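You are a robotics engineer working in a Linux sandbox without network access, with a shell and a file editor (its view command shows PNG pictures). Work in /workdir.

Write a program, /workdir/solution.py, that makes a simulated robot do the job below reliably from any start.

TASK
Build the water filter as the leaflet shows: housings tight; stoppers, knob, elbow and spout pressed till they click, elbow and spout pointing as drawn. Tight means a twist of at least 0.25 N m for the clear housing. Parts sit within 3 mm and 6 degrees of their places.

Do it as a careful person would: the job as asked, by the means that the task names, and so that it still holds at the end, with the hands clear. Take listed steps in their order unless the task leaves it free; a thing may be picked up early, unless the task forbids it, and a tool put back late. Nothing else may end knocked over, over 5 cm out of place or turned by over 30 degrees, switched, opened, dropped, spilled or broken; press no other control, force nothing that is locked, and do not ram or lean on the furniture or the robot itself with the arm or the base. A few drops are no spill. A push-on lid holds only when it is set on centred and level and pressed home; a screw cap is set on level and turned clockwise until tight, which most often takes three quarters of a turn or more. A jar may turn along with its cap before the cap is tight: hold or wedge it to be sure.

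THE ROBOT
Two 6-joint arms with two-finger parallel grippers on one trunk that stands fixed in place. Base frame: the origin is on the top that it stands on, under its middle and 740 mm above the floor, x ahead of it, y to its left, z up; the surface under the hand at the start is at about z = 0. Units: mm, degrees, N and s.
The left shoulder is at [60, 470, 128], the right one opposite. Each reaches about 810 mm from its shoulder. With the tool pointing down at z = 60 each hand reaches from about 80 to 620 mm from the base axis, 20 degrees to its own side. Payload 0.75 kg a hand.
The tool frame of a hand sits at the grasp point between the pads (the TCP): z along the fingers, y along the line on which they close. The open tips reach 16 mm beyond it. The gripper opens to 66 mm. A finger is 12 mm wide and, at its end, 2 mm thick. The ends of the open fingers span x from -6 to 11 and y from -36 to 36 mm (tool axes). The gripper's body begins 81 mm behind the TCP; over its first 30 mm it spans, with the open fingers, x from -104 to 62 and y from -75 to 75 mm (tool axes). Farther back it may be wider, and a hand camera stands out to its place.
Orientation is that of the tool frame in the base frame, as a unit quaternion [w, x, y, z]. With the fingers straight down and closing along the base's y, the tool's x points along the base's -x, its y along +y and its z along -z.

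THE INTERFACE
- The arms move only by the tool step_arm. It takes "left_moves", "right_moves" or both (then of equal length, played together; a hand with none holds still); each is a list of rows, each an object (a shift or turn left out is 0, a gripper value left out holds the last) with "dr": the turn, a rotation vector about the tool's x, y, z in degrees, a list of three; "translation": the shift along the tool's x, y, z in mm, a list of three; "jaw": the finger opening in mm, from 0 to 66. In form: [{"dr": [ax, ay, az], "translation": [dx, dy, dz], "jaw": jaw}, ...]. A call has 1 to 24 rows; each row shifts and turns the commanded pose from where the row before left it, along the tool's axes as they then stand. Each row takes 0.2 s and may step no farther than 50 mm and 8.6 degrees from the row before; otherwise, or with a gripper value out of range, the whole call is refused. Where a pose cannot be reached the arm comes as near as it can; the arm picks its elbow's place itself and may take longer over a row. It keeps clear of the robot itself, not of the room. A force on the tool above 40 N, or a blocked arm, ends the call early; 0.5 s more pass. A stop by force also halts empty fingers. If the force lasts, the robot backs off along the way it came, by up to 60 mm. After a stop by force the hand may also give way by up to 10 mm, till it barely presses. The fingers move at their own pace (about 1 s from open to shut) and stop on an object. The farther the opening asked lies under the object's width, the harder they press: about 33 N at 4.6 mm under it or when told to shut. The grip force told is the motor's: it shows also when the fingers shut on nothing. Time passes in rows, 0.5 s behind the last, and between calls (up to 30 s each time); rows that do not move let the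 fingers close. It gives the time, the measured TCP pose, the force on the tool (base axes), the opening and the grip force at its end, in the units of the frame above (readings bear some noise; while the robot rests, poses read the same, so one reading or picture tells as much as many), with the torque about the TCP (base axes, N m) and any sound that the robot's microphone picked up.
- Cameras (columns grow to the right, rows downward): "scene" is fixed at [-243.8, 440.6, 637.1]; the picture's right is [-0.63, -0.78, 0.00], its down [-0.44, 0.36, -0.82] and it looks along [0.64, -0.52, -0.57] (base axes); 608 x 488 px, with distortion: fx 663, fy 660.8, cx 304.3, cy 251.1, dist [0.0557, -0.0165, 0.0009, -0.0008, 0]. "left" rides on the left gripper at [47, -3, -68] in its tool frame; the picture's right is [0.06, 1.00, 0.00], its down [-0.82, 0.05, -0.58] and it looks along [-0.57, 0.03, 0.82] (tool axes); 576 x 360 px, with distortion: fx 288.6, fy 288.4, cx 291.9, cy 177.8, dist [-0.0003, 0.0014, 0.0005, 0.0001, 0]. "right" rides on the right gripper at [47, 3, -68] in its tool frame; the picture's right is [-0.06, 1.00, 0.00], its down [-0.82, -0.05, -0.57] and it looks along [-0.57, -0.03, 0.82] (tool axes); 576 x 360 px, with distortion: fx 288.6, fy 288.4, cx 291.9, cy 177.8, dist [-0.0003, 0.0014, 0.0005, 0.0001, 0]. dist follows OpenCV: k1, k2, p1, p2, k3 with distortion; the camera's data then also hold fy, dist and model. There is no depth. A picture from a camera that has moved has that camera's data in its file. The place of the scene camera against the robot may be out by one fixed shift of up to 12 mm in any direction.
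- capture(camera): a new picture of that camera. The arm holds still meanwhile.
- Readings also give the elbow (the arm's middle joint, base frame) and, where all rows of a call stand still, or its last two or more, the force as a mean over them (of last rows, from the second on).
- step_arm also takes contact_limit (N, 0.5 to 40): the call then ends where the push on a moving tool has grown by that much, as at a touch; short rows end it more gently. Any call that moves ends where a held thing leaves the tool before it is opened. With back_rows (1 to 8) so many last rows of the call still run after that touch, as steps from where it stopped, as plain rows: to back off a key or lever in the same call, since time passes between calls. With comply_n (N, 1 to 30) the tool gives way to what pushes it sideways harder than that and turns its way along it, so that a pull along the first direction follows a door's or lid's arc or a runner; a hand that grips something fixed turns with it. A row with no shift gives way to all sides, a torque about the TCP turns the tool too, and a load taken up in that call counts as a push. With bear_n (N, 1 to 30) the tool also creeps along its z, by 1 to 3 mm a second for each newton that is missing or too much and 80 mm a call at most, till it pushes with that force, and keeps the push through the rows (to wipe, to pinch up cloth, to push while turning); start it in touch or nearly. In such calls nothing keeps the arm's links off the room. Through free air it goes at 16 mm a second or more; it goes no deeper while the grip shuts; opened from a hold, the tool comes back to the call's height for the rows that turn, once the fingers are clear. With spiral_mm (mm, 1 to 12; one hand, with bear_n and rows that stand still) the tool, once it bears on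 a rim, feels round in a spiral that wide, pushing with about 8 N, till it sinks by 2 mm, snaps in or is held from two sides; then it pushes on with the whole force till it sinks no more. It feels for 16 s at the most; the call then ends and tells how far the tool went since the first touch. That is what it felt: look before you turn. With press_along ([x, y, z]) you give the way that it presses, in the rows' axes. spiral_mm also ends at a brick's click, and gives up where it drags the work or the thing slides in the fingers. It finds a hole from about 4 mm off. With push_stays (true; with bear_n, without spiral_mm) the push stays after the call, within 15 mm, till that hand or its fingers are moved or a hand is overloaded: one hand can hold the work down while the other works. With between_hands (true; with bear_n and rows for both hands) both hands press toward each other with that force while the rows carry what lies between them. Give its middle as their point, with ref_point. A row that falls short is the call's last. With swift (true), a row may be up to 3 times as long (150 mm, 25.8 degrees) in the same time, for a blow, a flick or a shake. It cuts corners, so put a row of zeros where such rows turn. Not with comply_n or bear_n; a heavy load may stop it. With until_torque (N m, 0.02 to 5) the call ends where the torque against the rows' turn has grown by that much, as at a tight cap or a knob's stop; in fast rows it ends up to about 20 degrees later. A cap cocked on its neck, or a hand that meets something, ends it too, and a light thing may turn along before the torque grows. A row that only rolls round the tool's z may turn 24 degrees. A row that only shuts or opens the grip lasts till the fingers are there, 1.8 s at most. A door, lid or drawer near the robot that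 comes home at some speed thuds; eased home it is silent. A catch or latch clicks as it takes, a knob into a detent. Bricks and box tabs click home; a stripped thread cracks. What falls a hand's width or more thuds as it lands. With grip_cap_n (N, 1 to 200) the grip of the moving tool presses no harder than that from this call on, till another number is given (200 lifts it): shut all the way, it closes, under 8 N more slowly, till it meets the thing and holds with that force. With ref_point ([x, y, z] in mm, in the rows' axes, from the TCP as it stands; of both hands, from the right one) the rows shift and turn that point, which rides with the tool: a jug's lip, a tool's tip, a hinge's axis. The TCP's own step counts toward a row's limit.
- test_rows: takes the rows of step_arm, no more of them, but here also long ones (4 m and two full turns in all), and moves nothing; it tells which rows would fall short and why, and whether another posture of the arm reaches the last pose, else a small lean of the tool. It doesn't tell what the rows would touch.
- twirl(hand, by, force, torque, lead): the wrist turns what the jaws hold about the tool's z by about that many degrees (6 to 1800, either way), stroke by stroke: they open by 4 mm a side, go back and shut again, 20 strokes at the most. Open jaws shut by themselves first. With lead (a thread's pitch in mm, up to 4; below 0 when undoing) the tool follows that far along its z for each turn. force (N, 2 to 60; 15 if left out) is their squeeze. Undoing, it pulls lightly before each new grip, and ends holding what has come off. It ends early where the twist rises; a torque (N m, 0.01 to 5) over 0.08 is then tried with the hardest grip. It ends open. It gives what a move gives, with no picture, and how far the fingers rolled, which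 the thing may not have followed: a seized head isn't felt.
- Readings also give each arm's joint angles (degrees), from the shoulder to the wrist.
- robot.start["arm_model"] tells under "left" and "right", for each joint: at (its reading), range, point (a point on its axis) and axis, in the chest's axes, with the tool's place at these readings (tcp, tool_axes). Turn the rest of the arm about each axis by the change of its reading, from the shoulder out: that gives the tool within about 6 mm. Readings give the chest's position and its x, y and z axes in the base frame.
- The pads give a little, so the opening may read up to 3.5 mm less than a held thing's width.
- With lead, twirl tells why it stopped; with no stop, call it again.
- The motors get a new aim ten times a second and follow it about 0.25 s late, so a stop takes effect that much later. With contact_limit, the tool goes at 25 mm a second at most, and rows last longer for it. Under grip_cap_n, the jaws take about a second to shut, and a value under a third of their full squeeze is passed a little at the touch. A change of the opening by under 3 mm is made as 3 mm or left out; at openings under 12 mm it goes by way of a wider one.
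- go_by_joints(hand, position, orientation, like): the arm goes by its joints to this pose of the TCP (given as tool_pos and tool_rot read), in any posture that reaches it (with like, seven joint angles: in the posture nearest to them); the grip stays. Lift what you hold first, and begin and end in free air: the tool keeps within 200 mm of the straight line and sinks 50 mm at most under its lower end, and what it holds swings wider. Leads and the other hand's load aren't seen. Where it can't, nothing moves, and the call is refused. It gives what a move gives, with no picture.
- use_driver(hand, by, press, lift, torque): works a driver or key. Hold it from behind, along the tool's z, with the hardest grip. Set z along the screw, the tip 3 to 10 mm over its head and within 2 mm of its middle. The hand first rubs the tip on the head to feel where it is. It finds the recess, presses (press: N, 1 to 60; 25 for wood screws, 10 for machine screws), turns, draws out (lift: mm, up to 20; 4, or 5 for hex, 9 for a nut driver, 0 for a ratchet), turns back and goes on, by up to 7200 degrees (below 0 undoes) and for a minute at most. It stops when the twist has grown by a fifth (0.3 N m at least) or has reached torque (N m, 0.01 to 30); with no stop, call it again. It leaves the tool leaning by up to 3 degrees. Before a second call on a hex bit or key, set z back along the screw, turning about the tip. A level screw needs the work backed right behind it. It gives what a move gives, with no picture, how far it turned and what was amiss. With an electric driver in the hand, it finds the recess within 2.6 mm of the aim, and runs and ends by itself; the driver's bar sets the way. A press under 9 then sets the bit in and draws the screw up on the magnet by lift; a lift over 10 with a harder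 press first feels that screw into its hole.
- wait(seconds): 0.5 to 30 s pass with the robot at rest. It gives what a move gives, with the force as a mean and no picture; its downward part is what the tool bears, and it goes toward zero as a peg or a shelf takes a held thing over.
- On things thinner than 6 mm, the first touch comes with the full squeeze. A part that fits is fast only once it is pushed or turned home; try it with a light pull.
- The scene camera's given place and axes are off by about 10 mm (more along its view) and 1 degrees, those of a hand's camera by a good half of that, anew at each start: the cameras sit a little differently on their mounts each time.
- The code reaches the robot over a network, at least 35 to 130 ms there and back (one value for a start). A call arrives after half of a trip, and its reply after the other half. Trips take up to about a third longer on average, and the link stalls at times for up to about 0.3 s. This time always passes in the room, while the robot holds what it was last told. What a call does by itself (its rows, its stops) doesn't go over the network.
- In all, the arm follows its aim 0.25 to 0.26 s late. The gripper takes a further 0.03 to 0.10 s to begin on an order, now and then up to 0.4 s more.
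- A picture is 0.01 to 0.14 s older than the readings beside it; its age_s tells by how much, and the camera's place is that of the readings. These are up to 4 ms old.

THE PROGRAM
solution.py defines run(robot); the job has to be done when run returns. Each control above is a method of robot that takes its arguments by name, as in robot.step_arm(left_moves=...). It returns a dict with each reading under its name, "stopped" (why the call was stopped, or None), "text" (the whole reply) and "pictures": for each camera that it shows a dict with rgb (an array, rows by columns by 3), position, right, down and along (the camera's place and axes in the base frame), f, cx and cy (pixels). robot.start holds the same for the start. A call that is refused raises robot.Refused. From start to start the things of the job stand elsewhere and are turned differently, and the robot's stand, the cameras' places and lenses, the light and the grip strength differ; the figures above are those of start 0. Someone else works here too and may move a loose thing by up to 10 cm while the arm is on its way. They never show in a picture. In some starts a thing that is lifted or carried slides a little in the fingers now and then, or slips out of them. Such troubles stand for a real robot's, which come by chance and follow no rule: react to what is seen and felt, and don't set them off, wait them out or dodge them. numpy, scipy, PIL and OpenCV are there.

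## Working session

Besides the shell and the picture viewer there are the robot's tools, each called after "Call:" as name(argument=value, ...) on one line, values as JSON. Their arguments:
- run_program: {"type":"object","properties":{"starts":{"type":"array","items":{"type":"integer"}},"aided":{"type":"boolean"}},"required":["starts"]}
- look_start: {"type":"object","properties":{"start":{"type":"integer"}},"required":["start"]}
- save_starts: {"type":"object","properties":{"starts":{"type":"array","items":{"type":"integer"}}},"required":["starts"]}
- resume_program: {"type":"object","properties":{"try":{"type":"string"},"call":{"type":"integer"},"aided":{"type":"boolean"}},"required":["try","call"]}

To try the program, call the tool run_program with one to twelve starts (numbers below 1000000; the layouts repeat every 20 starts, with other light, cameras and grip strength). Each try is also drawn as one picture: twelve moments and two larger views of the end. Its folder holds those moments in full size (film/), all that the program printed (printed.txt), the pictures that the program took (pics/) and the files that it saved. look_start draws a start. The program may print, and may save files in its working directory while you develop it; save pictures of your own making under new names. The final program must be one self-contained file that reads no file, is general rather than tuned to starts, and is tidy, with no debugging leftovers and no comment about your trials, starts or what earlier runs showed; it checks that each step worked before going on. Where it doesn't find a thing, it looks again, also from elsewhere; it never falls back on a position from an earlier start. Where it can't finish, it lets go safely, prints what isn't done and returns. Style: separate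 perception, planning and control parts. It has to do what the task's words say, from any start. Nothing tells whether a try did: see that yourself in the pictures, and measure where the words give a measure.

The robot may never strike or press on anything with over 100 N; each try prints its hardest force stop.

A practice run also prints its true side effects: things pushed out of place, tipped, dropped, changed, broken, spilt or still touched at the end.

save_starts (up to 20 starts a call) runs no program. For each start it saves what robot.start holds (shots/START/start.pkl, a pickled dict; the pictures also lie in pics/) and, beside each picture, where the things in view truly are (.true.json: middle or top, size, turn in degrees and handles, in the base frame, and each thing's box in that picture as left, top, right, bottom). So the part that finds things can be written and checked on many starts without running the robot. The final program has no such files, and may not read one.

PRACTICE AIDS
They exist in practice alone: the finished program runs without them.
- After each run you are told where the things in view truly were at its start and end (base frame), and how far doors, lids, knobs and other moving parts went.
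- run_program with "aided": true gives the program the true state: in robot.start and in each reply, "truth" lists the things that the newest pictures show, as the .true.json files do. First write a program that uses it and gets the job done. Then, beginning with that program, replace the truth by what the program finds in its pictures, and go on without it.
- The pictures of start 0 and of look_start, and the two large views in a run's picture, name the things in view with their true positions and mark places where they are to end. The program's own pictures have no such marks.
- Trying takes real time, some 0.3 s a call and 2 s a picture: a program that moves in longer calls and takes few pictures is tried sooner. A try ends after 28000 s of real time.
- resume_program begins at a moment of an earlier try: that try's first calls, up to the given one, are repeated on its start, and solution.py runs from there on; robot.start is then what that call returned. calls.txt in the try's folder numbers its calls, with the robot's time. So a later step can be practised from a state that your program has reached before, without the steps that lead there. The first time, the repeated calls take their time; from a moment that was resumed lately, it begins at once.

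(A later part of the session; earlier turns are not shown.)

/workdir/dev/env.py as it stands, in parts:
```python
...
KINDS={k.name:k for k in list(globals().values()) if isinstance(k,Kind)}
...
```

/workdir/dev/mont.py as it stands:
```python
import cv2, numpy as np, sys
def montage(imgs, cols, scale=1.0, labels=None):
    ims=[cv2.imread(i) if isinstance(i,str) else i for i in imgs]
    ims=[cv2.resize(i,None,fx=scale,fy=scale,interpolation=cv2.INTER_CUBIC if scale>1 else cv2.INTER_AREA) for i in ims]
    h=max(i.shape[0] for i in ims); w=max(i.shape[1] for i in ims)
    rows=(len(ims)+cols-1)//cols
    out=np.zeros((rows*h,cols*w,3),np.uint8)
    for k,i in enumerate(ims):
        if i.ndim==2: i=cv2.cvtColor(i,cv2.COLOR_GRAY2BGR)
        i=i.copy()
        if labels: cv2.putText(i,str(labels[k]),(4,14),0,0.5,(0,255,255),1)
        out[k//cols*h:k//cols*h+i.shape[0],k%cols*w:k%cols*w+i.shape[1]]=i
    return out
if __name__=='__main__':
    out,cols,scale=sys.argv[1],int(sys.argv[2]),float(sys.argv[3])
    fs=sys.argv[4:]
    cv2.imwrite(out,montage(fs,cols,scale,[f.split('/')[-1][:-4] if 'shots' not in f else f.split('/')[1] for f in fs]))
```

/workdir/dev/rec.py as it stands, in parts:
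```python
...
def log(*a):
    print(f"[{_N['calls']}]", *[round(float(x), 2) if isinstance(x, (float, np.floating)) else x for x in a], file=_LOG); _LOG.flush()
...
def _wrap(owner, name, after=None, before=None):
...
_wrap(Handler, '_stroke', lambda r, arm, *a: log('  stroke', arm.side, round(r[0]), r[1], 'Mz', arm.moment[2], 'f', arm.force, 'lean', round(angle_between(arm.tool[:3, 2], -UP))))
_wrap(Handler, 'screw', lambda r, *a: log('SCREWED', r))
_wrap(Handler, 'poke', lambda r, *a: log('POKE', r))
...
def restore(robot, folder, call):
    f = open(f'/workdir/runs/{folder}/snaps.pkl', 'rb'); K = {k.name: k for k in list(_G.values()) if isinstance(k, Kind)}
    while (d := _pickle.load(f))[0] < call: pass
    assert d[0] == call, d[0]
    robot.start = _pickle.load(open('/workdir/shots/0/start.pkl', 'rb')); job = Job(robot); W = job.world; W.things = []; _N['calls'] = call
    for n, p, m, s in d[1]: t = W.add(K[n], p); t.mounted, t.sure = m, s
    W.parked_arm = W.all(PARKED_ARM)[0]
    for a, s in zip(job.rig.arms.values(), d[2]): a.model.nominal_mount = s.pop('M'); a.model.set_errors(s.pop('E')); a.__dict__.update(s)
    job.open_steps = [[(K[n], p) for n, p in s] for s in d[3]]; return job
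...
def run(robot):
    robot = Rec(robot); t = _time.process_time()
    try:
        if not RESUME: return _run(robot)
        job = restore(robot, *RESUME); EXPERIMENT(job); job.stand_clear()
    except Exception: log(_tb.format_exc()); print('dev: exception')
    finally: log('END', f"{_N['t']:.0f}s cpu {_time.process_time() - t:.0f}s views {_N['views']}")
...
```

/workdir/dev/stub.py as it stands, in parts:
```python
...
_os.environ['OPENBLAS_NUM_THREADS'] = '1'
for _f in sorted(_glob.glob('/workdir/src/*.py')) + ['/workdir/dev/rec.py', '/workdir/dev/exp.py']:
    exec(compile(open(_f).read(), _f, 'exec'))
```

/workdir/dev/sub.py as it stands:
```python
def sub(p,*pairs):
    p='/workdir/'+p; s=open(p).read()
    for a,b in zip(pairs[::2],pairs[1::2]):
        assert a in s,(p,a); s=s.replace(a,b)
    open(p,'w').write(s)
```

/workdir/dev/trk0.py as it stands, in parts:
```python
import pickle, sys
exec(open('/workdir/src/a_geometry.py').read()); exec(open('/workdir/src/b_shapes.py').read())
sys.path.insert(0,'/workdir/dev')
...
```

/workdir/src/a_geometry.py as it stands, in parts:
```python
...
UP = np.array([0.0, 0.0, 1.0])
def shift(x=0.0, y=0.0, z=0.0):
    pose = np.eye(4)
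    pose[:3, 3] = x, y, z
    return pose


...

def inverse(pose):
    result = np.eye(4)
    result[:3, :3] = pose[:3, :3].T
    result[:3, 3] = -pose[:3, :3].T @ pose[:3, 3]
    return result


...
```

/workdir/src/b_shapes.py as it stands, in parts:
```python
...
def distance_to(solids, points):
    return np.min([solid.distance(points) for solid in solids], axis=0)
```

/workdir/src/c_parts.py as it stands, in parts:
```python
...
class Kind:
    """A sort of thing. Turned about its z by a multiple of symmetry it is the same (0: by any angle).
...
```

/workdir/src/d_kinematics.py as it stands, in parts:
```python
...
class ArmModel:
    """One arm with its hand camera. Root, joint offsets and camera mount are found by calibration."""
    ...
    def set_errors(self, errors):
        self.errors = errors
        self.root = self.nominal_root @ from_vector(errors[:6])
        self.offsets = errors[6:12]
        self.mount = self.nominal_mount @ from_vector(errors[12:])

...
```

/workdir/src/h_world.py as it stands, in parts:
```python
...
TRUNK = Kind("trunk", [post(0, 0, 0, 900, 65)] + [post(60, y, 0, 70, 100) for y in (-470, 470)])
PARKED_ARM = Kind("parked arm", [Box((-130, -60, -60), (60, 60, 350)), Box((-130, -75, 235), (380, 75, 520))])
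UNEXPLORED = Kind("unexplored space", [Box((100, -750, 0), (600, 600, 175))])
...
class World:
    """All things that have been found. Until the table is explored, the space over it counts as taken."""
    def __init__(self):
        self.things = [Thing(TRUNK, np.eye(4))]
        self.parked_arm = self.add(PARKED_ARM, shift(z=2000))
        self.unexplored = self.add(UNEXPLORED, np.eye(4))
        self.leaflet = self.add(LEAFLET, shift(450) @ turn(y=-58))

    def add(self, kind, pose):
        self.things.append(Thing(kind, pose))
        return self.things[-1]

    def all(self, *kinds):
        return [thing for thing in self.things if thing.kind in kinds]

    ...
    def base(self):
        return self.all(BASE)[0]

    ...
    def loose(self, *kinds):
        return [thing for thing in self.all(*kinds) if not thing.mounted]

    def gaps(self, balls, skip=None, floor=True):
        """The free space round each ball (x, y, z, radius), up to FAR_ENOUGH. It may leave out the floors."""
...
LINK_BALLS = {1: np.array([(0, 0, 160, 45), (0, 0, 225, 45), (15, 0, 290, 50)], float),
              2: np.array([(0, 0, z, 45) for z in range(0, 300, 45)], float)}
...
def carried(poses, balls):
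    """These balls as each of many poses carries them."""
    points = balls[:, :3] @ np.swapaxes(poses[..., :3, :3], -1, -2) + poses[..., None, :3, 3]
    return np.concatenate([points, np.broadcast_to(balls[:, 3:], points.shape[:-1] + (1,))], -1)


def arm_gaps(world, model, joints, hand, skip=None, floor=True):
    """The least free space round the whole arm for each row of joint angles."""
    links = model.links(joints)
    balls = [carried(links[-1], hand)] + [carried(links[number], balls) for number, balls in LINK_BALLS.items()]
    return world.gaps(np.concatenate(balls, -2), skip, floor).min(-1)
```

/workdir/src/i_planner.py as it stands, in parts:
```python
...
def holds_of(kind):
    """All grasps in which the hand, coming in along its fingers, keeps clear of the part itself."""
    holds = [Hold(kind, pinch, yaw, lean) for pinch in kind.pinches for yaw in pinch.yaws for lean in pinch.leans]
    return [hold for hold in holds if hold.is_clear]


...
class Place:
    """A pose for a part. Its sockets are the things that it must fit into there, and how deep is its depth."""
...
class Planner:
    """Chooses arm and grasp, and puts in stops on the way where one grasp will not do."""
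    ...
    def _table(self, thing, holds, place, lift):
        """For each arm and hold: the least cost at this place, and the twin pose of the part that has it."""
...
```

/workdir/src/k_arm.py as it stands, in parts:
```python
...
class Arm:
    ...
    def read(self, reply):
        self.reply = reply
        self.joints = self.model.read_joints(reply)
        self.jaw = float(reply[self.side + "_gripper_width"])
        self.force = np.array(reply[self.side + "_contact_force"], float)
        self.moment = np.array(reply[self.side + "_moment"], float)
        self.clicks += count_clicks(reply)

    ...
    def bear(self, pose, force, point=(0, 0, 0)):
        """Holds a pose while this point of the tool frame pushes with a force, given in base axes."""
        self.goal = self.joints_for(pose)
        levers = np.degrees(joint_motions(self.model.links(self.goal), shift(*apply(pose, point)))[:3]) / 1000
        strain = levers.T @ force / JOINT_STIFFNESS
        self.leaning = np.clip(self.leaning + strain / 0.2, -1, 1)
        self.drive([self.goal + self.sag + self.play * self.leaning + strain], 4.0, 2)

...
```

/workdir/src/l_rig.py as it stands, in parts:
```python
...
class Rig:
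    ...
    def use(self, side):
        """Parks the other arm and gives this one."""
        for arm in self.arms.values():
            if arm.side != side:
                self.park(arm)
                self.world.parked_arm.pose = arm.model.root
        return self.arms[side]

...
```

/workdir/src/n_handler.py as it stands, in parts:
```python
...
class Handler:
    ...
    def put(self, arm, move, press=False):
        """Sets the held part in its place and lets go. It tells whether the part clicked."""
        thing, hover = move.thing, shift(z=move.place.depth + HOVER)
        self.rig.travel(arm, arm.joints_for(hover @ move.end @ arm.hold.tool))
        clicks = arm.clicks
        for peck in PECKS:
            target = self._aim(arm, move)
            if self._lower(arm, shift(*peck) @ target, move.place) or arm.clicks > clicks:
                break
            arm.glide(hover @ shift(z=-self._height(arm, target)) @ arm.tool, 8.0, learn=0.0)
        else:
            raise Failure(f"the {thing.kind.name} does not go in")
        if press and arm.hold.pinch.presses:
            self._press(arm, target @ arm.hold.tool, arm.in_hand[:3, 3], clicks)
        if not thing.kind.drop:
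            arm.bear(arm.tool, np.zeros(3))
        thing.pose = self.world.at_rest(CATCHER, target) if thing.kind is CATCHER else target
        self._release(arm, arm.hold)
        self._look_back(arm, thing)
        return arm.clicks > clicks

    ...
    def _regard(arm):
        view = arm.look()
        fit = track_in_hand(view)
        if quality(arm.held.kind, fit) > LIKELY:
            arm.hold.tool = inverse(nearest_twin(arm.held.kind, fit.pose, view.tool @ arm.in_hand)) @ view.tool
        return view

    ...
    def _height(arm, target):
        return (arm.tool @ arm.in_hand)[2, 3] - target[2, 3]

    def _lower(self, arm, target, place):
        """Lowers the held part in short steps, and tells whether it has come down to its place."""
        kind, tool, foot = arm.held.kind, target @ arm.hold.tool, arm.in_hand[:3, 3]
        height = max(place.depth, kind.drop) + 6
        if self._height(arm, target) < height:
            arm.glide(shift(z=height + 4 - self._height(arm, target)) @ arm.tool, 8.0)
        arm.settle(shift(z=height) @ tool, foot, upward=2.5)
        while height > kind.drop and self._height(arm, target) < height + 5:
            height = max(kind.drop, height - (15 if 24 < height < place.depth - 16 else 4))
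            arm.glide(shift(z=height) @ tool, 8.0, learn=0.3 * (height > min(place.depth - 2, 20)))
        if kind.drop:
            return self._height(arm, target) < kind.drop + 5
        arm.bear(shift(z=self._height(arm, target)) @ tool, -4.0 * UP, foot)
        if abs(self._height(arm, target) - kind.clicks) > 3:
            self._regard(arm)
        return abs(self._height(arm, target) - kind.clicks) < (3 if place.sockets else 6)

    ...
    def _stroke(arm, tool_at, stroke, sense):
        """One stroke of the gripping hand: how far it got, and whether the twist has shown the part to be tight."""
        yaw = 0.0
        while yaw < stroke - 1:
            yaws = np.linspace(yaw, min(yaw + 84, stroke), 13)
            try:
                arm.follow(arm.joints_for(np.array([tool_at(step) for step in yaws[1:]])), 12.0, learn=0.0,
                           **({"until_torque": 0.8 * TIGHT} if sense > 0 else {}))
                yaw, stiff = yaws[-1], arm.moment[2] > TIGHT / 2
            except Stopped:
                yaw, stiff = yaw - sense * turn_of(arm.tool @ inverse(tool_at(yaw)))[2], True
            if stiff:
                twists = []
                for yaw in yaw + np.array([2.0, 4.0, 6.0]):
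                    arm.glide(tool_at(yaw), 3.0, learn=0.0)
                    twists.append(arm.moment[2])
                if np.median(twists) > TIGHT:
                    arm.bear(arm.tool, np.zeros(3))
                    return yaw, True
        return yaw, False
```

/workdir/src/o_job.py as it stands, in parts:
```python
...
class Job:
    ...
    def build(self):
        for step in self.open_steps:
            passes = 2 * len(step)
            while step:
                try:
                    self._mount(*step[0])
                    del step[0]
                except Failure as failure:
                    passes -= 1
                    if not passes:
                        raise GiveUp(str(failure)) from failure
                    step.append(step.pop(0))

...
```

```bash
cd /workdir && cat >> dev/env.py <<'E'
def snap(run,call):
    f=open(f'/workdir/runs/{run}/snaps.pkl','rb')
    while (d:=pickle.load(f))[0]<call: pass
    W=World(); W.things=[]
    for n,p,m,s in d[1]: t=W.add(KINDS[n],p); t.mounted,t.sure=m,s
    W.parked_arm=W.all(PARKED_ARM)[0]; M=[ArmModel(s,_ST) for s in('left','right')]
    for m,s in zip(M,d[2]): m.nominal_mount=s['M']; m.set_errors(s['E'])
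    return W,M,[[(KINDS[n],p) for n,p in s] for s in d[3]],d[2]
E
cat > /tmp/t.py <<'E'
exec(open('/workdir/dev/env.py').read())
W,M,steps,A=snap('027_start1',104); P=Planner(W,M)
t=W.loose(RING)[0]; S=Place(W.base.pose@steps[0][0][1],[W.base]); hs=holds_of(RING)
for pl,l in ((Place(t.pose),0),(S,7)):
    c,tw=P._table(t,hs,pl,l); print(pl.depth,np.minimum(c,99).reshape(2,-1))
print(W.parked_arm.pose[:3,3])
E
python3 /tmp/t.py
```

```text
0.0 [[99. 99. 99. 99. 99. 99. 99. 99. 99. 99. 99. 99. 99. 99.]
 [99. 99. 99. 99. 99. 99. 99. 99. 99. 99. 99. 99. 99. 99.]]
36.0 [[ 1.89  2.98  1.76 99.    2.48  2.12  1.99  1.57  2.55  1.54  2.24  2.46  2.91  4.89]
 [ 1.53  1.51  1.57  3.03  1.91  1.54  1.32  1.24  1.28  1.36  1.56  1.89  2.35  3.03]]
[ 59.08 467.2  129.03]
```

```bash
cd /workdir && python3 - <<'E'
exec(open('/workdir/dev/sub.py').read())
sub('src/h_world.py','PARKED_ARM = Kind("parked arm", [Box((-130, -60, -60), (60, 60, 350)), Box((-130, -75, 235), (380, 75, 520))])','PARKED_ARM = [Box((-130, -60, -60), (60, 60, 350)), Box((-130, -75, 235), (380, 75, 520))]',
"        self.parked_arm = self.add(PARKED_ARM, shift(z=2000))\n","",
'''for each row of joint angles."""
    links = model.links(joints)
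    balls = [carried(links[-1], hand)] + [carried(links[number], balls) for number, balls in LINK_BALLS.items()]
    return world.gaps(np.concatenate(balls, -2), skip, floor).min(-1)''','''for each row of joint angles, with the other arm parked."""
    links = model.links(joints)
    balls = np.concatenate([carried(links[number], balls) for number, balls in {**LINK_BALLS, 5: hand}.items()], -2)
    to_other_arm = distance_to(PARKED_ARM, balls[..., :3] - model.root[:3, 3] * (1, -1, 1)) - balls[..., 3]
    return np.minimum(world.gaps(balls, skip, floor), to_other_arm).min(-1)''')
sub('src/l_rig.py',"                self.world.parked_arm.pose = arm.model.root\n","")
sub('dev/rec.py',"    W.parked_arm = W.all(PARKED_ARM)[0]\n","","    for n, p, m, s in d[1]: t =","    for n, p, m, s in [e for e in d[1] if e[0] in K]: t =")
sub('dev/env.py',"W.parked_arm=W.all(PARKED_ARM)[0]; ","","for n,p,m,s in d[1]: t=","for n,p,m,s in [e for e in d[1] if e[0] in KINDS]: t=")
sub('src/o_job.py',"passes = 2 * len(step)","passes = len(step) + 1")
E
echo "RESUME=('027_start1',104)" > dev/exp.py
```

```text
(no output)
```

Call:
resume_program(try="027_start1", call=104, aided=true)

```text
start 1: the program ran to its end; ended at 1188 s after 563 calls; force stops 0; side effects: none; picture: runs/028_start1/film.png
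truly, at the start (base frame, mm): filter base middle [269.0, -112.0, 33.0], turned 153.0 degrees; seal ring middle [259.0, 275.0, 14.0], turned -90.0 degrees; sediment cartridge middle [435.0, 106.0, 49.0], turned -90.0 degrees; seal ring middle [258.0, 191.0, 14.0], turned -90.0 degrees; carbon cartridge middle [436.0, 274.0, 49.0], turned -90.0 degrees; seal ring middle [258.0, 107.0, 14.0], turned -90.0 degrees; ceramic cartridge middle [435.0, 190.0, 49.0], turned -90.0 degrees; drip catcher middle [258.0, -471.0, 14.0], turned -170.0 degrees; green stopper middle [356.0, 275.0, 13.0], turned -90.0 degrees; clear housing middle [443.0, -363.0, 72.0], turned -90.0 degrees; green stopper middle [375.0, 224.0, 13.0], turned 143.0 degrees; clear housing middle [443.0, -447.0, 72.0], turned -90.0 degrees; green stopper middle [341.0, 146.0, 13.0], turned 38.0 degrees; clear housing middle [442.0, -531.0, 72.0], turned -90.0 degrees; inlet elbow middle [379.0, -332.0, 14.0], turned -55.0 degrees; valve knob middle [294.0, -376.0, 13.0], turned -105.0 degrees
truly, at the end (base frame, mm): filter base middle [269.0, -112.0, 33.0], turned 153.0 degrees; seal ring middle [168.0, -99.0, 34.0], turned 63.0 degrees; sediment cartridge middle [338.0, -186.0, 94.0], turned -92.0 degrees; seal ring middle [254.0, -142.0, 34.0], turned 78.0 degrees; carbon cartridge middle [253.0, -143.0, 94.0], turned -133.0 degrees; seal ring middle [338.0, -186.0, 34.0], turned 122.0 degrees; ceramic cartridge middle [168.0, -100.0, 94.0], turned 172.0 degrees; drip catcher middle [372.0, -6.0, 10.0], turned -150.0 degrees; green stopper middle [168.0, -100.0, 140.0], turned 48.0 degrees; clear housing middle [338.0, -185.0, 105.0], turned 55.0 degrees; green stopper middle [253.0, -143.0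, 140.0], turned -63.0 degrees; clear housing middle [168.0, -100.0, 105.0], turned 43.0 degrees; green stopper middle [338.0, -186.0, 140.0], turned 25.0 degrees; clear housing middle [253.0, -143.0, 105.0], turned 73.0 degrees; inlet elbow middle [379.0, -332.0, 14.0], turned -55.0 degrees; valve knob middle [341.0, 114.0, 13.0], turned -33.0 degrees
dev: exception
```

```bash
cd /workdir && cat runs/028_start1/log.txt | cut -c1-200
```

```text
[104] MOVE ring [261.2 275.9  13.3] y-180 t0 left w52 lean-10 cost8.3 -> [ 172.7 -100.    32. ] d0.0,36.0 0s
[108]   track v0 q1.02 n363 [ 0.6 -0.2  1.2] [-0.2 -0.2  0. ]
[114]   grip jaw 50.8 13.9 off [0.4 0.1 1. ] TRUE [259. 275.  14.] y-90.0 t0
[119]   inhand v1 q0.91 n456 [ 0.2 -0.4 -0.5] [ 0. -0. -0.]
[119]   socket 0.78 n270 [-0.5  0.4  1.2] [-0.1 -0.1 -0.1]
[131]   lower ok [-0.8  1.1  5.1] f [-0.9 10.   0.4]
[134]   track v2 q1.16 n181 [-0.6  0.6 -0.8] [-0.1 -0.1  0. ]
[134]   put ring [171.6 -98.9  34.9] y-57 t0 sure TRUE [167. -98.  35.] y64.0 t0
[134] MOVE white cartridge [438.5 107.9  49. ] y-180 t0 right w33 lean40 cost8.4 -> [ 342.1 -184.6   48.7] d0.0,16.0 270s
[139]   track v3 q1.16 n276 [-1.6  0.6  2.6] [ 0.3 -0.3  0. ]
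[146]   grip jaw 32.8 32.9 off [-0.6  0.   0.5] TRUE [435. 107.  49.] y-90.0 t0
[149]   inhand v4 q1.04 n288 [0.2 0.2 0.5] [ 0.3 -0.4 -0. ]
[149]   socket 0.70 n125 [1.  1.2 0.7] [ 0.1 -0.  -0.1]
[157]   lower ok [ 0.4 -0.5  1.7] f [3.6 2.6 8.9]
[161]   track v5 q1.24 n260 [-0.1 -0.7  0.8] [ 0.  -0.4 -0. ]
[161]   put white cartridge [ 342.7 -184.1   94.9] y-132 t0 sure TRUE [ 338. -184.   94.] y-93.0 t0
[161] MOVE black cartridge [438.9 276.5  48.8] y-180 t0 left w33 lean30 cost7.4 -> [ 258.3 -140.7   48.7] d0.0,16.0 309s
[166]   track v6 q1.14 n299 [-0.1 -0.5  0.6] [-0.   0.1  0. ]
[173]   grip jaw 33.0 33.6 off [-0.2 -0.3  0.8] TRUE [436. 274.  49.] y-91.0 t0
[177]   inhand v7 q0.99 n375 [-0.6  0.6  0.3] [0.5 0.3 0. ]
[177]   socket 0.77 n251 [-0.8 -1.1 -0. ] [-0.   0.1 -0.3]
[189]   inhand v8 q0.98 n385 [ 0.5 -1.3 -0. ] [-1.  -0.4 -0. ]
[189]   lower BLOCKED [0.1 0.5 4.9] f [-3.3 10.3 -1.5]
[191]   inhand v9 q0.99 n398 [ 0.2 -0.4  0. ] [-0.5 -0.2  0. ]
[191]   socket 0.74 n241 [0.5 0.2 0.1] [0. 0. 0.]
[204]   lower ok [-0.4 -0.3  1.7] f [ 2.7 -7.2  8.3]
[208]   track v10 q1.01 n304 [ 0.2 -1.   1.1] [-0. -0.  0.]
[208]   put black cartridge [ 258.1 -142.6   94.5] y108 t0 sure TRUE [ 253. -142.   94.] y-133.0 t0
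[208] MOVE orange cartridge [438.6 192.   48.8] y180 t0 left w33 lean-10 cost6.5 -> [173.2 -98.5  48.7] d0.0,16.0 363s
[212]   track v11 q1.06 n343 [0.2 0.3 0.5] [ 0.2 -0.3 -0. ]
[216]   grip jaw 33.1 32.9 off [-0.3  0.   1.8] TRUE [435. 191.  49.] y-90.0 t0
[221]   inhand v12 q0.88 n609 [-0.2  0.3 -1.7] [0.6 0.1 0. ]
[221]   socket 0.86 n242 [-1.1 -1.6  0.4] [-0.   0.   0.4]
[231]   lower ok [ 0.4 -0.3  1.2] f [  5.1 -17.6  11.1]
[235]   track v13 q1.11 n321 [ 0.1  0.1 -0.7] [ 0.3  0.1 -0. ]
[235]   put orange cartridge [ 172.3 -100.2   93.1] y-102 t0 sure TRUE [ 168. -100.   94.] y172.0 t0
[235] MOVE stopper [344.3 147.   13.1] y-180 t0 right w23.5 lean-30 cost10.6 -> [ 342.1 -185.   131.3] d0.0,8.0 400s
[240]   track v14 q1.03 n89 [-0.8 -0.2  2.9] [ 2.6 -1.6 -0. ]
[247]   grip jaw 22.4 33.1 off [ 0.8  0.  -1.3] TRUE [341. 146.  13.] y38.0 t0
[251]   inhand v15 q0.95 n71 [2.3 1.4 0.3] [ 5.4 -7.9 -0.5]
[251]   socket 0.74 n344 [1.  0.8 0.3] [ 0.  -0.1  0.3]
[251]   socket 0.00 n0 [ 0.  0. -0.] [ 0. -0.  0.]
[259]   lower ok [-0.3 -0.6  2.8] f [-2.3 -3.   3. ]
[260]   bear 8.0 [ 342.5 -184.7  133.7] f [ 2.7  4.7 10.5]
[261] << heard: snap
[261]   bear 13.0 [ 341.5 -185.5  132.6] f [ 4.5  4.8 15.9]
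[265]   track v16 q0.95 n71 [-1.2 -1.2  0.6] [-0.  -0.1 -0. ]
[265]   put stopper [ 341.8 -185.4  141.2] y34 t0 sure TRUE [ 338. -185.  140.] y25.0 t0
[265] MOVE stopper [377.1 224.9  12.9] y-180 t0 left w23.5 lean-30 cost10.1 -> [ 258.  -142.1  131.3] d0.0,8.0 444s
[270]   track v17 q0.94 n85 [-0.6  0.5  1. ] [2.7 1.2 0. ]
[277]   grip jaw 22.4 33.0 off [ 0.5 -0.  -0.2] TRUE [374. 224.  14.] y143.0 t0
[281]   inhand v18 q0.86 n54 [ 0.2 -0.5  1. ] [-0.1 -0.   0. ]
[281]   socket 0.76 n319 [-0.1  0.1 -0.6] [ 0.   0.1 -0.1]
[281]   socket 0.00 n7 [ 0.  0. -0.] [-0.  0. -0.]
[292]   lower ok [-0.4  1.   3.3] f [-5.5 14.4  0.4]
[293] << heard: snap
[293]   bear 8.0 [ 258.  -141.3  133.3] f [ 1.5 -3.5 10.6]
[297]   track v19 q0.96 n88 [-0.3  0.1  0.7] [ 0. -0. -0.]
[297]   put stopper [ 257.6 -141.9  140.4] y-86 t0 sure TRUE [ 253. -142.  140.] y-63.0 t0
[297] MOVE stopper [358.1 276.1  13. ] y180 t0 left w23.5 lean-20 cost8.3 -> [172.6 -99.6 131.3] d0.0,8.0 489s
[300]   track v20 q0.91 n75 [ 0.1 -0.1  0.4] [ 0.1  0.2 -0. ]
[304]   grip jaw 22.4 32.8 off [0.4 0.  2.4] TRUE [355. 275.  13.] y-90.0 t0
[308]   inhand v21 q0.94 n75 [-0.2  0.  -0.9] [ 0.3  0.1 -0. ]
[308]   socket 0.77 n377 [-0.2 -0.5  0.3] [-0.  0. -0.]
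[308]   socket 0.89 n199 [-0.5  0.4 -0. ] [0.1 0.1 0. ]
[319]   lower ok [ 0.3 -0.3  1.1] f [ 0.  -5.3  7.9]
[320]   bear 8.0 [172.1 -99.5 132.5] f [-0.2 -2.8 11.4]
[321] << heard: snap
[321]   bear 13.0 [172.5 -98.6 131.4] f [  3.2 -12.7  18.6]
[325]   track v22 q0.98 n79 [0.8 0.2 0.5] [-0.1 -0.1  0. ]
[325]   put stopper [172.7 -99.6 141. ] y-101 t0 sure TRUE [168. -99. 140.] y48.0 t0
[325] MOVE housing [ 449.9 -362.3   72.1] y180 t0 right w48.5 lean0 cost6.3 -> [ 342.5 -184.8   46. ] d0.0,104.0 525s
[329]   track v23 q1.19 n606 [ 0.3 -0.  -0.5] [ 0.  -0.6  0. ]
[335]   grip jaw 49.9 32.6 off [-0.8 -0.   1.8] TRUE [ 444. -363.   72.] y-90.0 t0
[339]   inhand v24 q0.95 n997 [ -0.5  -1.3 -11.4] [-0.6  0.4  0. ]
[339]   socket 0.63 n166 [-0.2  0.2  0.1] [0.  0.  0.1]
[356]   lower ok [ 0.  -0.1  1.8] f [-0.7  0.4  9.2]
[360]   track v25 q1.02 n550 [ 1.6 -0.8 -0.3] [-0.7 -0.7  0. ]
[360]   put housing [ 343.1 -184.7  113.8] y-131 t1 sure TRUE [ 338. -185.  114.] y60.0 t0
[363]   socket 0.74 n223 [ 0.2 -0.1  0.1] [-0. -0.  0.]
[371]   stroke right 330 False Mz 0.08 f [9.3 7.3 1.3] lean 0
[380]   stroke right 330 False Mz 0.02 f [5.1 5.8 0.3] lean 0
[389]   stroke right 330 False Mz 0.05 f [ 6.8  7.4 -0.7] lean 0
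[395] << stopped in row 5 (right hand): the torque grew by the amount asked; the commanded pose is now the measured one
[403]   stroke right 196 True Mz -0.24 f [7.5 7.3 3.1] lean 0
[405] SCREWED 1186.31
[405] MOVE housing [ 449.8 -530.9   72. ] y-180 t0 right w48.5 lean0 cost6.3 -> [ 257.4 -142.6   46. ] d0.0,104.0 683s
[409]   track v27 q1.29 n603 [0.8 1.1 0. ] [ 0.1 -0.2  0. ]
[415]   grip jaw 49.8 32.4 off [-0.2 -0.2 -0.2] TRUE [ 442. -531.   72.] y-91.0 t0
[420]   inhand v28 q0.99 n1008 [-0.6  0.4 -0.3] [-0.1  0.5 -0. ]
[420]   socket 0.82 n213 [ 0.6 -0.8  0.2] [-0. -0. -0.]
[441]   lower ok [-1.1  0.8 -0.2] f [ 2.7  3.6 11.8]
[445]   track v29 q0.99 n620 [ 1.2  0.1 -0.4] [-0.2 -1.   0. ]
[445]   put housing [ 257.9 -143.   113.7] y-71 t1 sure TRUE [ 253. -142.  114.] y77.0 t0
[448]   socket 0.88 n101 [-0.3  0.1  0.1] [ 0. -0. -0.]
[457]   stroke right 340 False Mz 0.07 f [ 4.5  8.4 -1.1] lean 0
[466]   stroke right 340 False Mz 0.05 f [4.7 7.3 0.1] lean 0
[475]   stroke right 340 False Mz 0.05 f [4.7 7.4 0.1] lean 0
[480] << stopped in row 12 (right hand): the torque grew by the amount asked; the commanded pose is now the measured one
[484]   stroke right 85 True Mz -0.07 f [-5.7 -8.9  1.7] lean 0
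[486] SCREWED 1104.82
[486] MOVE housing [ 450.  -446.2   72. ] y180 t0 right w48.5 lean0 cost6.3 -> [ 172.7 -101.1   46. ] d0.0,104.0 839s
[490]   track v31 q1.15 n590 [ 1.6 -0.1  0.1] [-0.3 -0.7 -0. ]
[494]   grip jaw 50.2 33.5 off [0.7 0.  0.4] TRUE [ 443. -446.   72.] y-90.0 t0
[499]   inhand v32 q0.89 n1009 [ 0.3 -1.3  0.2] [-0.5  0.  -0. ]
[499]   socket 0.79 n56 [-0.2 -0.4  0. ] [-0. -0.  0.]
[515]   lower ok [-0.8  0.9 -0.2] f [0.6 2.1 7.9]
[519]   track v33 q0.92 n624 [-0.5  1.  -0.8] [ 0.1 -0.1  0. ]
[519]   put housing [ 172.  -100.5  112.9] y-41 t0 sure TRUE [ 169. -100.  114.] y49.0 t0
[522]   socket 0.97 n47 [ 0.7 -0.  -0.2] [ 0. -0.  0.]
[530]   stroke right 330 False Mz 0.1 f [ 3.7 11.9  3.3] lean 0
[538]   stroke right 330 False Mz 0.06 f [2.4 4.8 0.9] lean 0
[547]   stroke right 330 False Mz 0.03 f [0.6 4.4 0. ] lean 0
[556] << stopped in row 5 (right hand): the torque grew by the amount asked; the commanded pose is now the measured one
[560] << stopped in row 4 (right hand): the torque grew by the amount asked; the commanded pose is now the measured one
[568]   stroke right 220 True Mz -0.32 f [ 2.2 10.9  1.6] lean 0
[570] SCREWED 1209.61
[570] MOVE drip catcher [ 264.9 -471.5   14. ] y-170 t0 right w46 lean-10 cost12.7 -> [266.6 -59.5  34.6] d0.0,8.0 995s
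[575]   track v35 q0.98 n224 [-0.5  0.  -0.9] [-0.2  0.1  0.5]
[582]   grip jaw 44.8 33.1 off [ 0.4  0.1 -0.8] TRUE [ 258. -470.   14.] y-170.0 t0
[588]   inhand v36 q1.23 n98 [ 0.6 -0.2  0.2] [ 0.1 -0.   0.1]
[588]   socket 0.58 n181 [-1.3 -0.2 -0.3] [-0.  0.  0.]
[588] FAILURE NoWay('the drip catcher has shifted too far in the fingers') ['put', '_aim']
[591]   inhand v37 q1.19 n98 [-0.  0. -0.] [0. 0. 0.]
[596]   lower ok [0.1 0.3 1.2] f [-0.6  0.5 11. ]
[600]   track v38 q1.05 n180 [0.7 0.1 0.8] [ 0.3 -0.3 -0. ]
[600]   put drip catcher [375.7  -5.   10.9] y30 t0 sure TRUE [372.  -6.  10.] y-150.0 t0
[600] FAILURE NoWay('no grasp brings the drip catcher to its seat') ['next_move', '_make_room']
[600] MOVE knob [ 301.1 -376.5   12.8] y180 t0 right w29.5 lean20 cost29.1 -> [345. 115.   4.] d0.0,0.0 1041s
[606]   track v39 q0.91 n135 [-0.3  0.2  1. ] [0.1 0.1 0. ]
[613]   grip jaw 29.0 32.6 off [0.5 0.1 0.8] TRUE [ 294. -377.   13.] y-105.0 t0
[618]   inhand v40 q0.89 n119 [-0.  -0.  -0.8] [ 0.3 -0.1 -0. ]
[627]   lower ok [-0.1  0.3  2.1] f [-3.  -5.4  5.5]
[631]   track v41 q0.87 n142 [0.1 1.  1.9] [ 0.1  0.1 -0. ]
[631]   put knob [345.1 116.   14.7] y-120 t0 sure TRUE [343. 115.  13.] y159.0 t0
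[631] MOVE knob [345.1 116.   14.7] y-120 t0 left w29.5 lean60 cost21.3 -> [339.2 -95.6  34.6] d0.0,16.0 1108s
[636]   track v42 q0.88 n142 [ 0.4 -0.6 -2.4] [-4.   0.8  0. ]
[641]   grip jaw 28.7 32.7 off [-0.3  0.   0.7] TRUE [343. 115.  13.] y159.0 t0
[647]   inhand v43 q0.73 n83 [0.4 0.5 0.4] [-0.2 -0.1  0. ]
[647]   socket 0.65 n457 [ 1.1  2.  -2.1] [-0.1  0.2  0.1]
[647] FAILURE NoWay('the knob has shifted too far in the fingers') ['put', '_aim']
[650]   inhand v44 q0.98 n83 [0. 0. 0.] [-0.5  0.5 -0. ]
[655]   lower ok [-1.2  0.3  0.4] f [-0.9  2.2  8.8]
[659]   track v45 q0.82 n149 [-1.6  0.5 -0.4] [ 0.   0.1 -0. ]
[659]   put knob [343.4 115.5  12.4] y45 t0 sure TRUE [341. 114.  13.] y-33.0 t0
[659] FAILURE NoWay('no grasp brings the knob to its seat') ['next_move', '_make_room']
[667]   find v48 r30 elbow ['0.94  [ 386.  -330.1   13.8] y-56 t85']
[667] EXAMINE True elbow [ 386.  -330.1   13.8] y-56 t85 TRUE [ 379. -332.   14.] y-55.0 t90
[667] FAILURE NoWay('no grasp brings the elbow to its seat') ['next_move', '_make_room']
[667] FAILURE NoWay('no grasp brings the elbow to its seat') ['next_move', '_make_room']
[667] FAILURE NoWay('no grasp brings the drip catcher to its seat') ['next_move', '_make_room']
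[667] FAILURE NoWay('no grasp brings the drip catcher to its seat') ['next_move', '_make_room']
[667] Traceback (most recent call last):
  File "/workdir/src/o_job.py", line 25, in build
    self._mount(*step[0])
    ~~~~~~~~~~~^^^^^^^^^^
  File "/workdir/src/o_job.py", line 44, in _mount
    if self._advance(kind, on_base):
       ~~~~~~~~~~~~~^^^^^^^^^^^^^^^
  File "/workdir/dev/rec.py", line 26, in g
    r = f(*a, **k)
  File "/workdir/src/o_job.py", line 59, in _advance
    move = self.planner.next_move(self.world.loose(kind), seat)
  File "/workdir/src/i_planner.py", line 214, in next_move
    return best if best.cost < OUT_OF_QUESTION else self._make_room(best.thing, seat)
                                                    ~~~~~~~~~~~~~~~^^^^^^^^^^^^^^^^^^
  File "/workdir/src/i_planner.py", line 231, in _make_room
    raise NoWay(f"no grasp brings the {thing.kind.name} to its seat")
<run_path>.NoWay: no grasp brings the drip catcher to its seat

The above exception was the direct cause of the following exception:

Traceback (most recent call last):
  File "/workdir/dev/rec.py", line 76, in run
    job = restore(robot, *RESUME); EXPERIMENT(job); job.stand_clear()
                                   ~~~~~~~~~~^^^^^
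  File "/workdir/src/o_job.py", line 30, in build
    raise GiveUp(str(failure)) from failure
<run_path>.GiveUp: no grasp brings the drip catcher to its seat

[667] END 1188s cpu 312s views 49
```

```bash
cd /workdir && python3 - <<'E'
exec(open('/workdir/dev/env.py').read())
for c in (325,486,570,600):
    W,M,st,A=snap('028_start1',c); R=W.base.pose[:3,:3]; print(c,np.abs(R@R.T-np.eye(3)).max())
exec(open('/workdir/dev/sub.py').read())
sub('src/a_geometry.py','''def inverse(pose):
    result = np.eye(4)
    result[:3, :3] = pose[:3, :3].T
    result[:3, 3] = -pose[:3, :3].T @ pose[:3, 3]
    return result
''','''def inverse(pose):
    return np.linalg.inv(pose)
''')
sub('src/n_handler.py','''                    arm.bear(arm.tool, np.zeros(3))
                    return yaw, True''','''                    return yaw, True''',
'''        arm.bear(shift(z=self._height(arm, target)) @ tool, -4.0 * UP, foot)
        if abs(self._height(arm, target) - kind.clicks) > 3:
            self._regard(arm)
''','''        for force in (4.0, 7.0):
            arm.bear(shift(z=self._height(arm, target)) @ tool, -force * UP, foot)
            if abs(self._height(arm, target) - kind.clicks) < 2.5:
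                return True
        self._regard(arm)
''')
sub('dev/rec.py',"_wrap(Handler, 'screw',","_wrap(Arm, 'glide', lambda r, arm, *a, **k: _sys._getframe(2).f_code.co_name == '_stroke' and log('    twist', arm.moment[2]))\n_wrap(Handler, 'screw',",
"    except Exception: log(","    except GiveUp as e: log('GIVEUP', e)\n    except Exception: log(")
E
cat > dev/exp.py <<'E'
_build = Job.build
def _late(job):
    for kind, seat in job.open_steps[3]: job.world.add(kind, job.world.base.pose @ seat @ shift(z=-9)).mounted = True
    del job.open_steps[:4]
    _build(job)
Job.build = _late
E
cp dev/exp.py dev/exp_late.py
```

```text
325 1.8819180214180165e-07
486 0.00045174922903490344
570 0.021896637884857406
600 0.14353346822093804
```

Call:
run_program(starts=[0,1], aided=true)

```text
start 0: the program ran to its end; ended at 1727 s after 844 calls; force stops 0; side effects: none; picture: runs/029_start0/film.png
truly, at the start (base frame, mm): filter base middle [365.0, -134.0, 33.0], turned 110.0 degrees; seal ring middle [316.0, 274.0, 14.0], turned -90.0 degrees; sediment cartridge middle [493.0, 106.0, 49.0], turned -90.0 degrees; seal ring middle [316.0, 190.0, 14.0], turned -90.0 degrees; carbon cartridge middle [493.0, 274.0, 49.0], turned -90.0 degrees; seal ring middle [316.0, 106.0, 14.0], turned -90.0 degrees; ceramic cartridge middle [493.0, 190.0, 49.0], turned -90.0 degrees; drip catcher middle [354.0, -493.0, 14.0], turned -111.0 degrees; green stopper middle [413.0, 274.0, 13.0], turned -90.0 degrees; clear housing middle [496.0, -366.0, 72.0], turned -90.0 degrees; green stopper middle [379.0, 174.0, 13.0], turned -43.0 degrees; clear housing middle [496.0, -450.0, 72.0], turned -90.0 degrees; green stopper middle [402.0, 233.0, 13.0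], turned 163.0 degrees; clear housing middle [496.0, -534.0, 72.0], turned -90.0 degrees; inlet elbow middle [384.0, -361.0, 12.0], turned 178.0 degrees; valve knob middle [313.0, -375.0, 13.0], turned -90.0 degrees
truly, at the end (base frame, mm): filter base middle [366.0, -134.0, 33.0], turned 110.0 degrees; seal ring middle [316.0, 274.0, 14.0], turned -90.0 degrees; sediment cartridge middle [493.0, 106.0, 49.0], turned -90.0 degrees; seal ring middle [316.0, 190.0, 14.0], turned -90.0 degrees; carbon cartridge middle [493.0, 274.0, 49.0], turned -90.0 degrees; seal ring middle [315.0, 115.0, 14.0], turned -80.0 degrees; ceramic cartridge middle [493.0, 190.0, 49.0], turned -90.0 degrees; drip catcher middle [397.0, -91.0, 42.0], turned 109.0 degrees; green stopper middle [413.0, 274.0, 13.0], turned -90.0 degrees; clear housing middle [496.0, -366.0, 72.0], turned -90.0 degrees; green stopper middle [379.0, 174.0, 13.0], turned -43.0 degrees; clear housing middle [495.0, -450.0, 72.0], turned -90.0 degrees; green stopper middle [402.0, 233.0, 13.0], turned 163.0 degrees; clear housing middle [495.0, -534.0, 72.0], turned -90.0 degrees; inlet elbow middle [450.0, -238.0, 52.0], turned 110.0 degrees; valve knob middle [424.0, -168.0, 46.0], turned -70.0 degrees
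Stopped: the spout is lost. Not mounted: spout.

start 1: the program ran to its end; ended at 507 s after 267 calls; force stops 0; side effects: none; picture: runs/029_start1/film.png
truly, at the start (base frame, mm): filter base middle [269.0, -112.0, 33.0], turned 153.0 degrees; seal ring middle [259.0, 275.0, 14.0], turned -90.0 degrees; sediment cartridge middle [435.0, 106.0, 49.0], turned -90.0 degrees; seal ring middle [258.0, 191.0, 14.0], turned -90.0 degrees; carbon cartridge middle [436.0, 274.0, 49.0], turned -90.0 degrees; seal ring middle [258.0, 107.0, 14.0], turned -90.0 degrees; ceramic cartridge middle [435.0, 190.0, 49.0], turned -90.0 degrees; drip catcher middle [258.0, -471.0, 14.0], turned -170.0 degrees; green stopper middle [356.0, 275.0, 13.0], turned -90.0 degrees; clear housing middle [443.0, -363.0, 72.0], turned -90.0 degrees; green stopper middle [375.0, 224.0, 13.0], turned 143.0 degrees; clear housing middle [443.0, -447.0, 72.0], turned -90.0 degrees; green stopper middle [341.0, 146.0, 13.0], turned 38.0 degrees; clear housing middle [442.0, -531.0, 72.0], turned -90.0 degrees; inlet elbow middle [379.0, -332.0, 14.0], turned -55.0 degrees; valve knob middle [294.0, -376.0, 13.0], turned -105.0 degrees
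truly, at the end (base frame, mm): filter base middle [269.0, -112.0, 33.0], turned 153.0 degrees; seal ring middle [259.0, 275.0, 14.0], turned -90.0 degrees; sediment cartridge middle [435.0, 106.0, 49.0], turned -90.0 degrees; seal ring middle [258.0, 191.0, 14.0], turned -90.0 degrees; carbon cartridge middle [436.0, 274.0, 49.0], turned -90.0 degrees; seal ring middle [258.0, 107.0, 14.0], turned -90.0 degrees; ceramic cartridge middle [435.0, 190.0, 49.0], turned -90.0 degrees; drip catcher middle [261.0, -59.0, 42.0], turned 153.0 degrees; green stopper middle [356.0, 275.0, 13.0], turned -90.0 degrees; clear housing middle [442.0, -363.0, 72.0], turned -90.0 degrees; green stopper middle [375.0, 224.0, 13.0], turned 143.0 degrees; clear housing middle [442.0, -447.0, 72.0], turned -90.0 degrees; green stopper middle [341.0, 146.0, 13.0], turned 38.0 degrees; clear housing middle [442.0, -531.0, 72.0], turned -90.0 degrees; inlet elbow middle [401.0, -129.0, 52.0], turned 153.0 degrees; valve knob middle [335.0, -96.0, 46.0], turned -176.0 degrees
```

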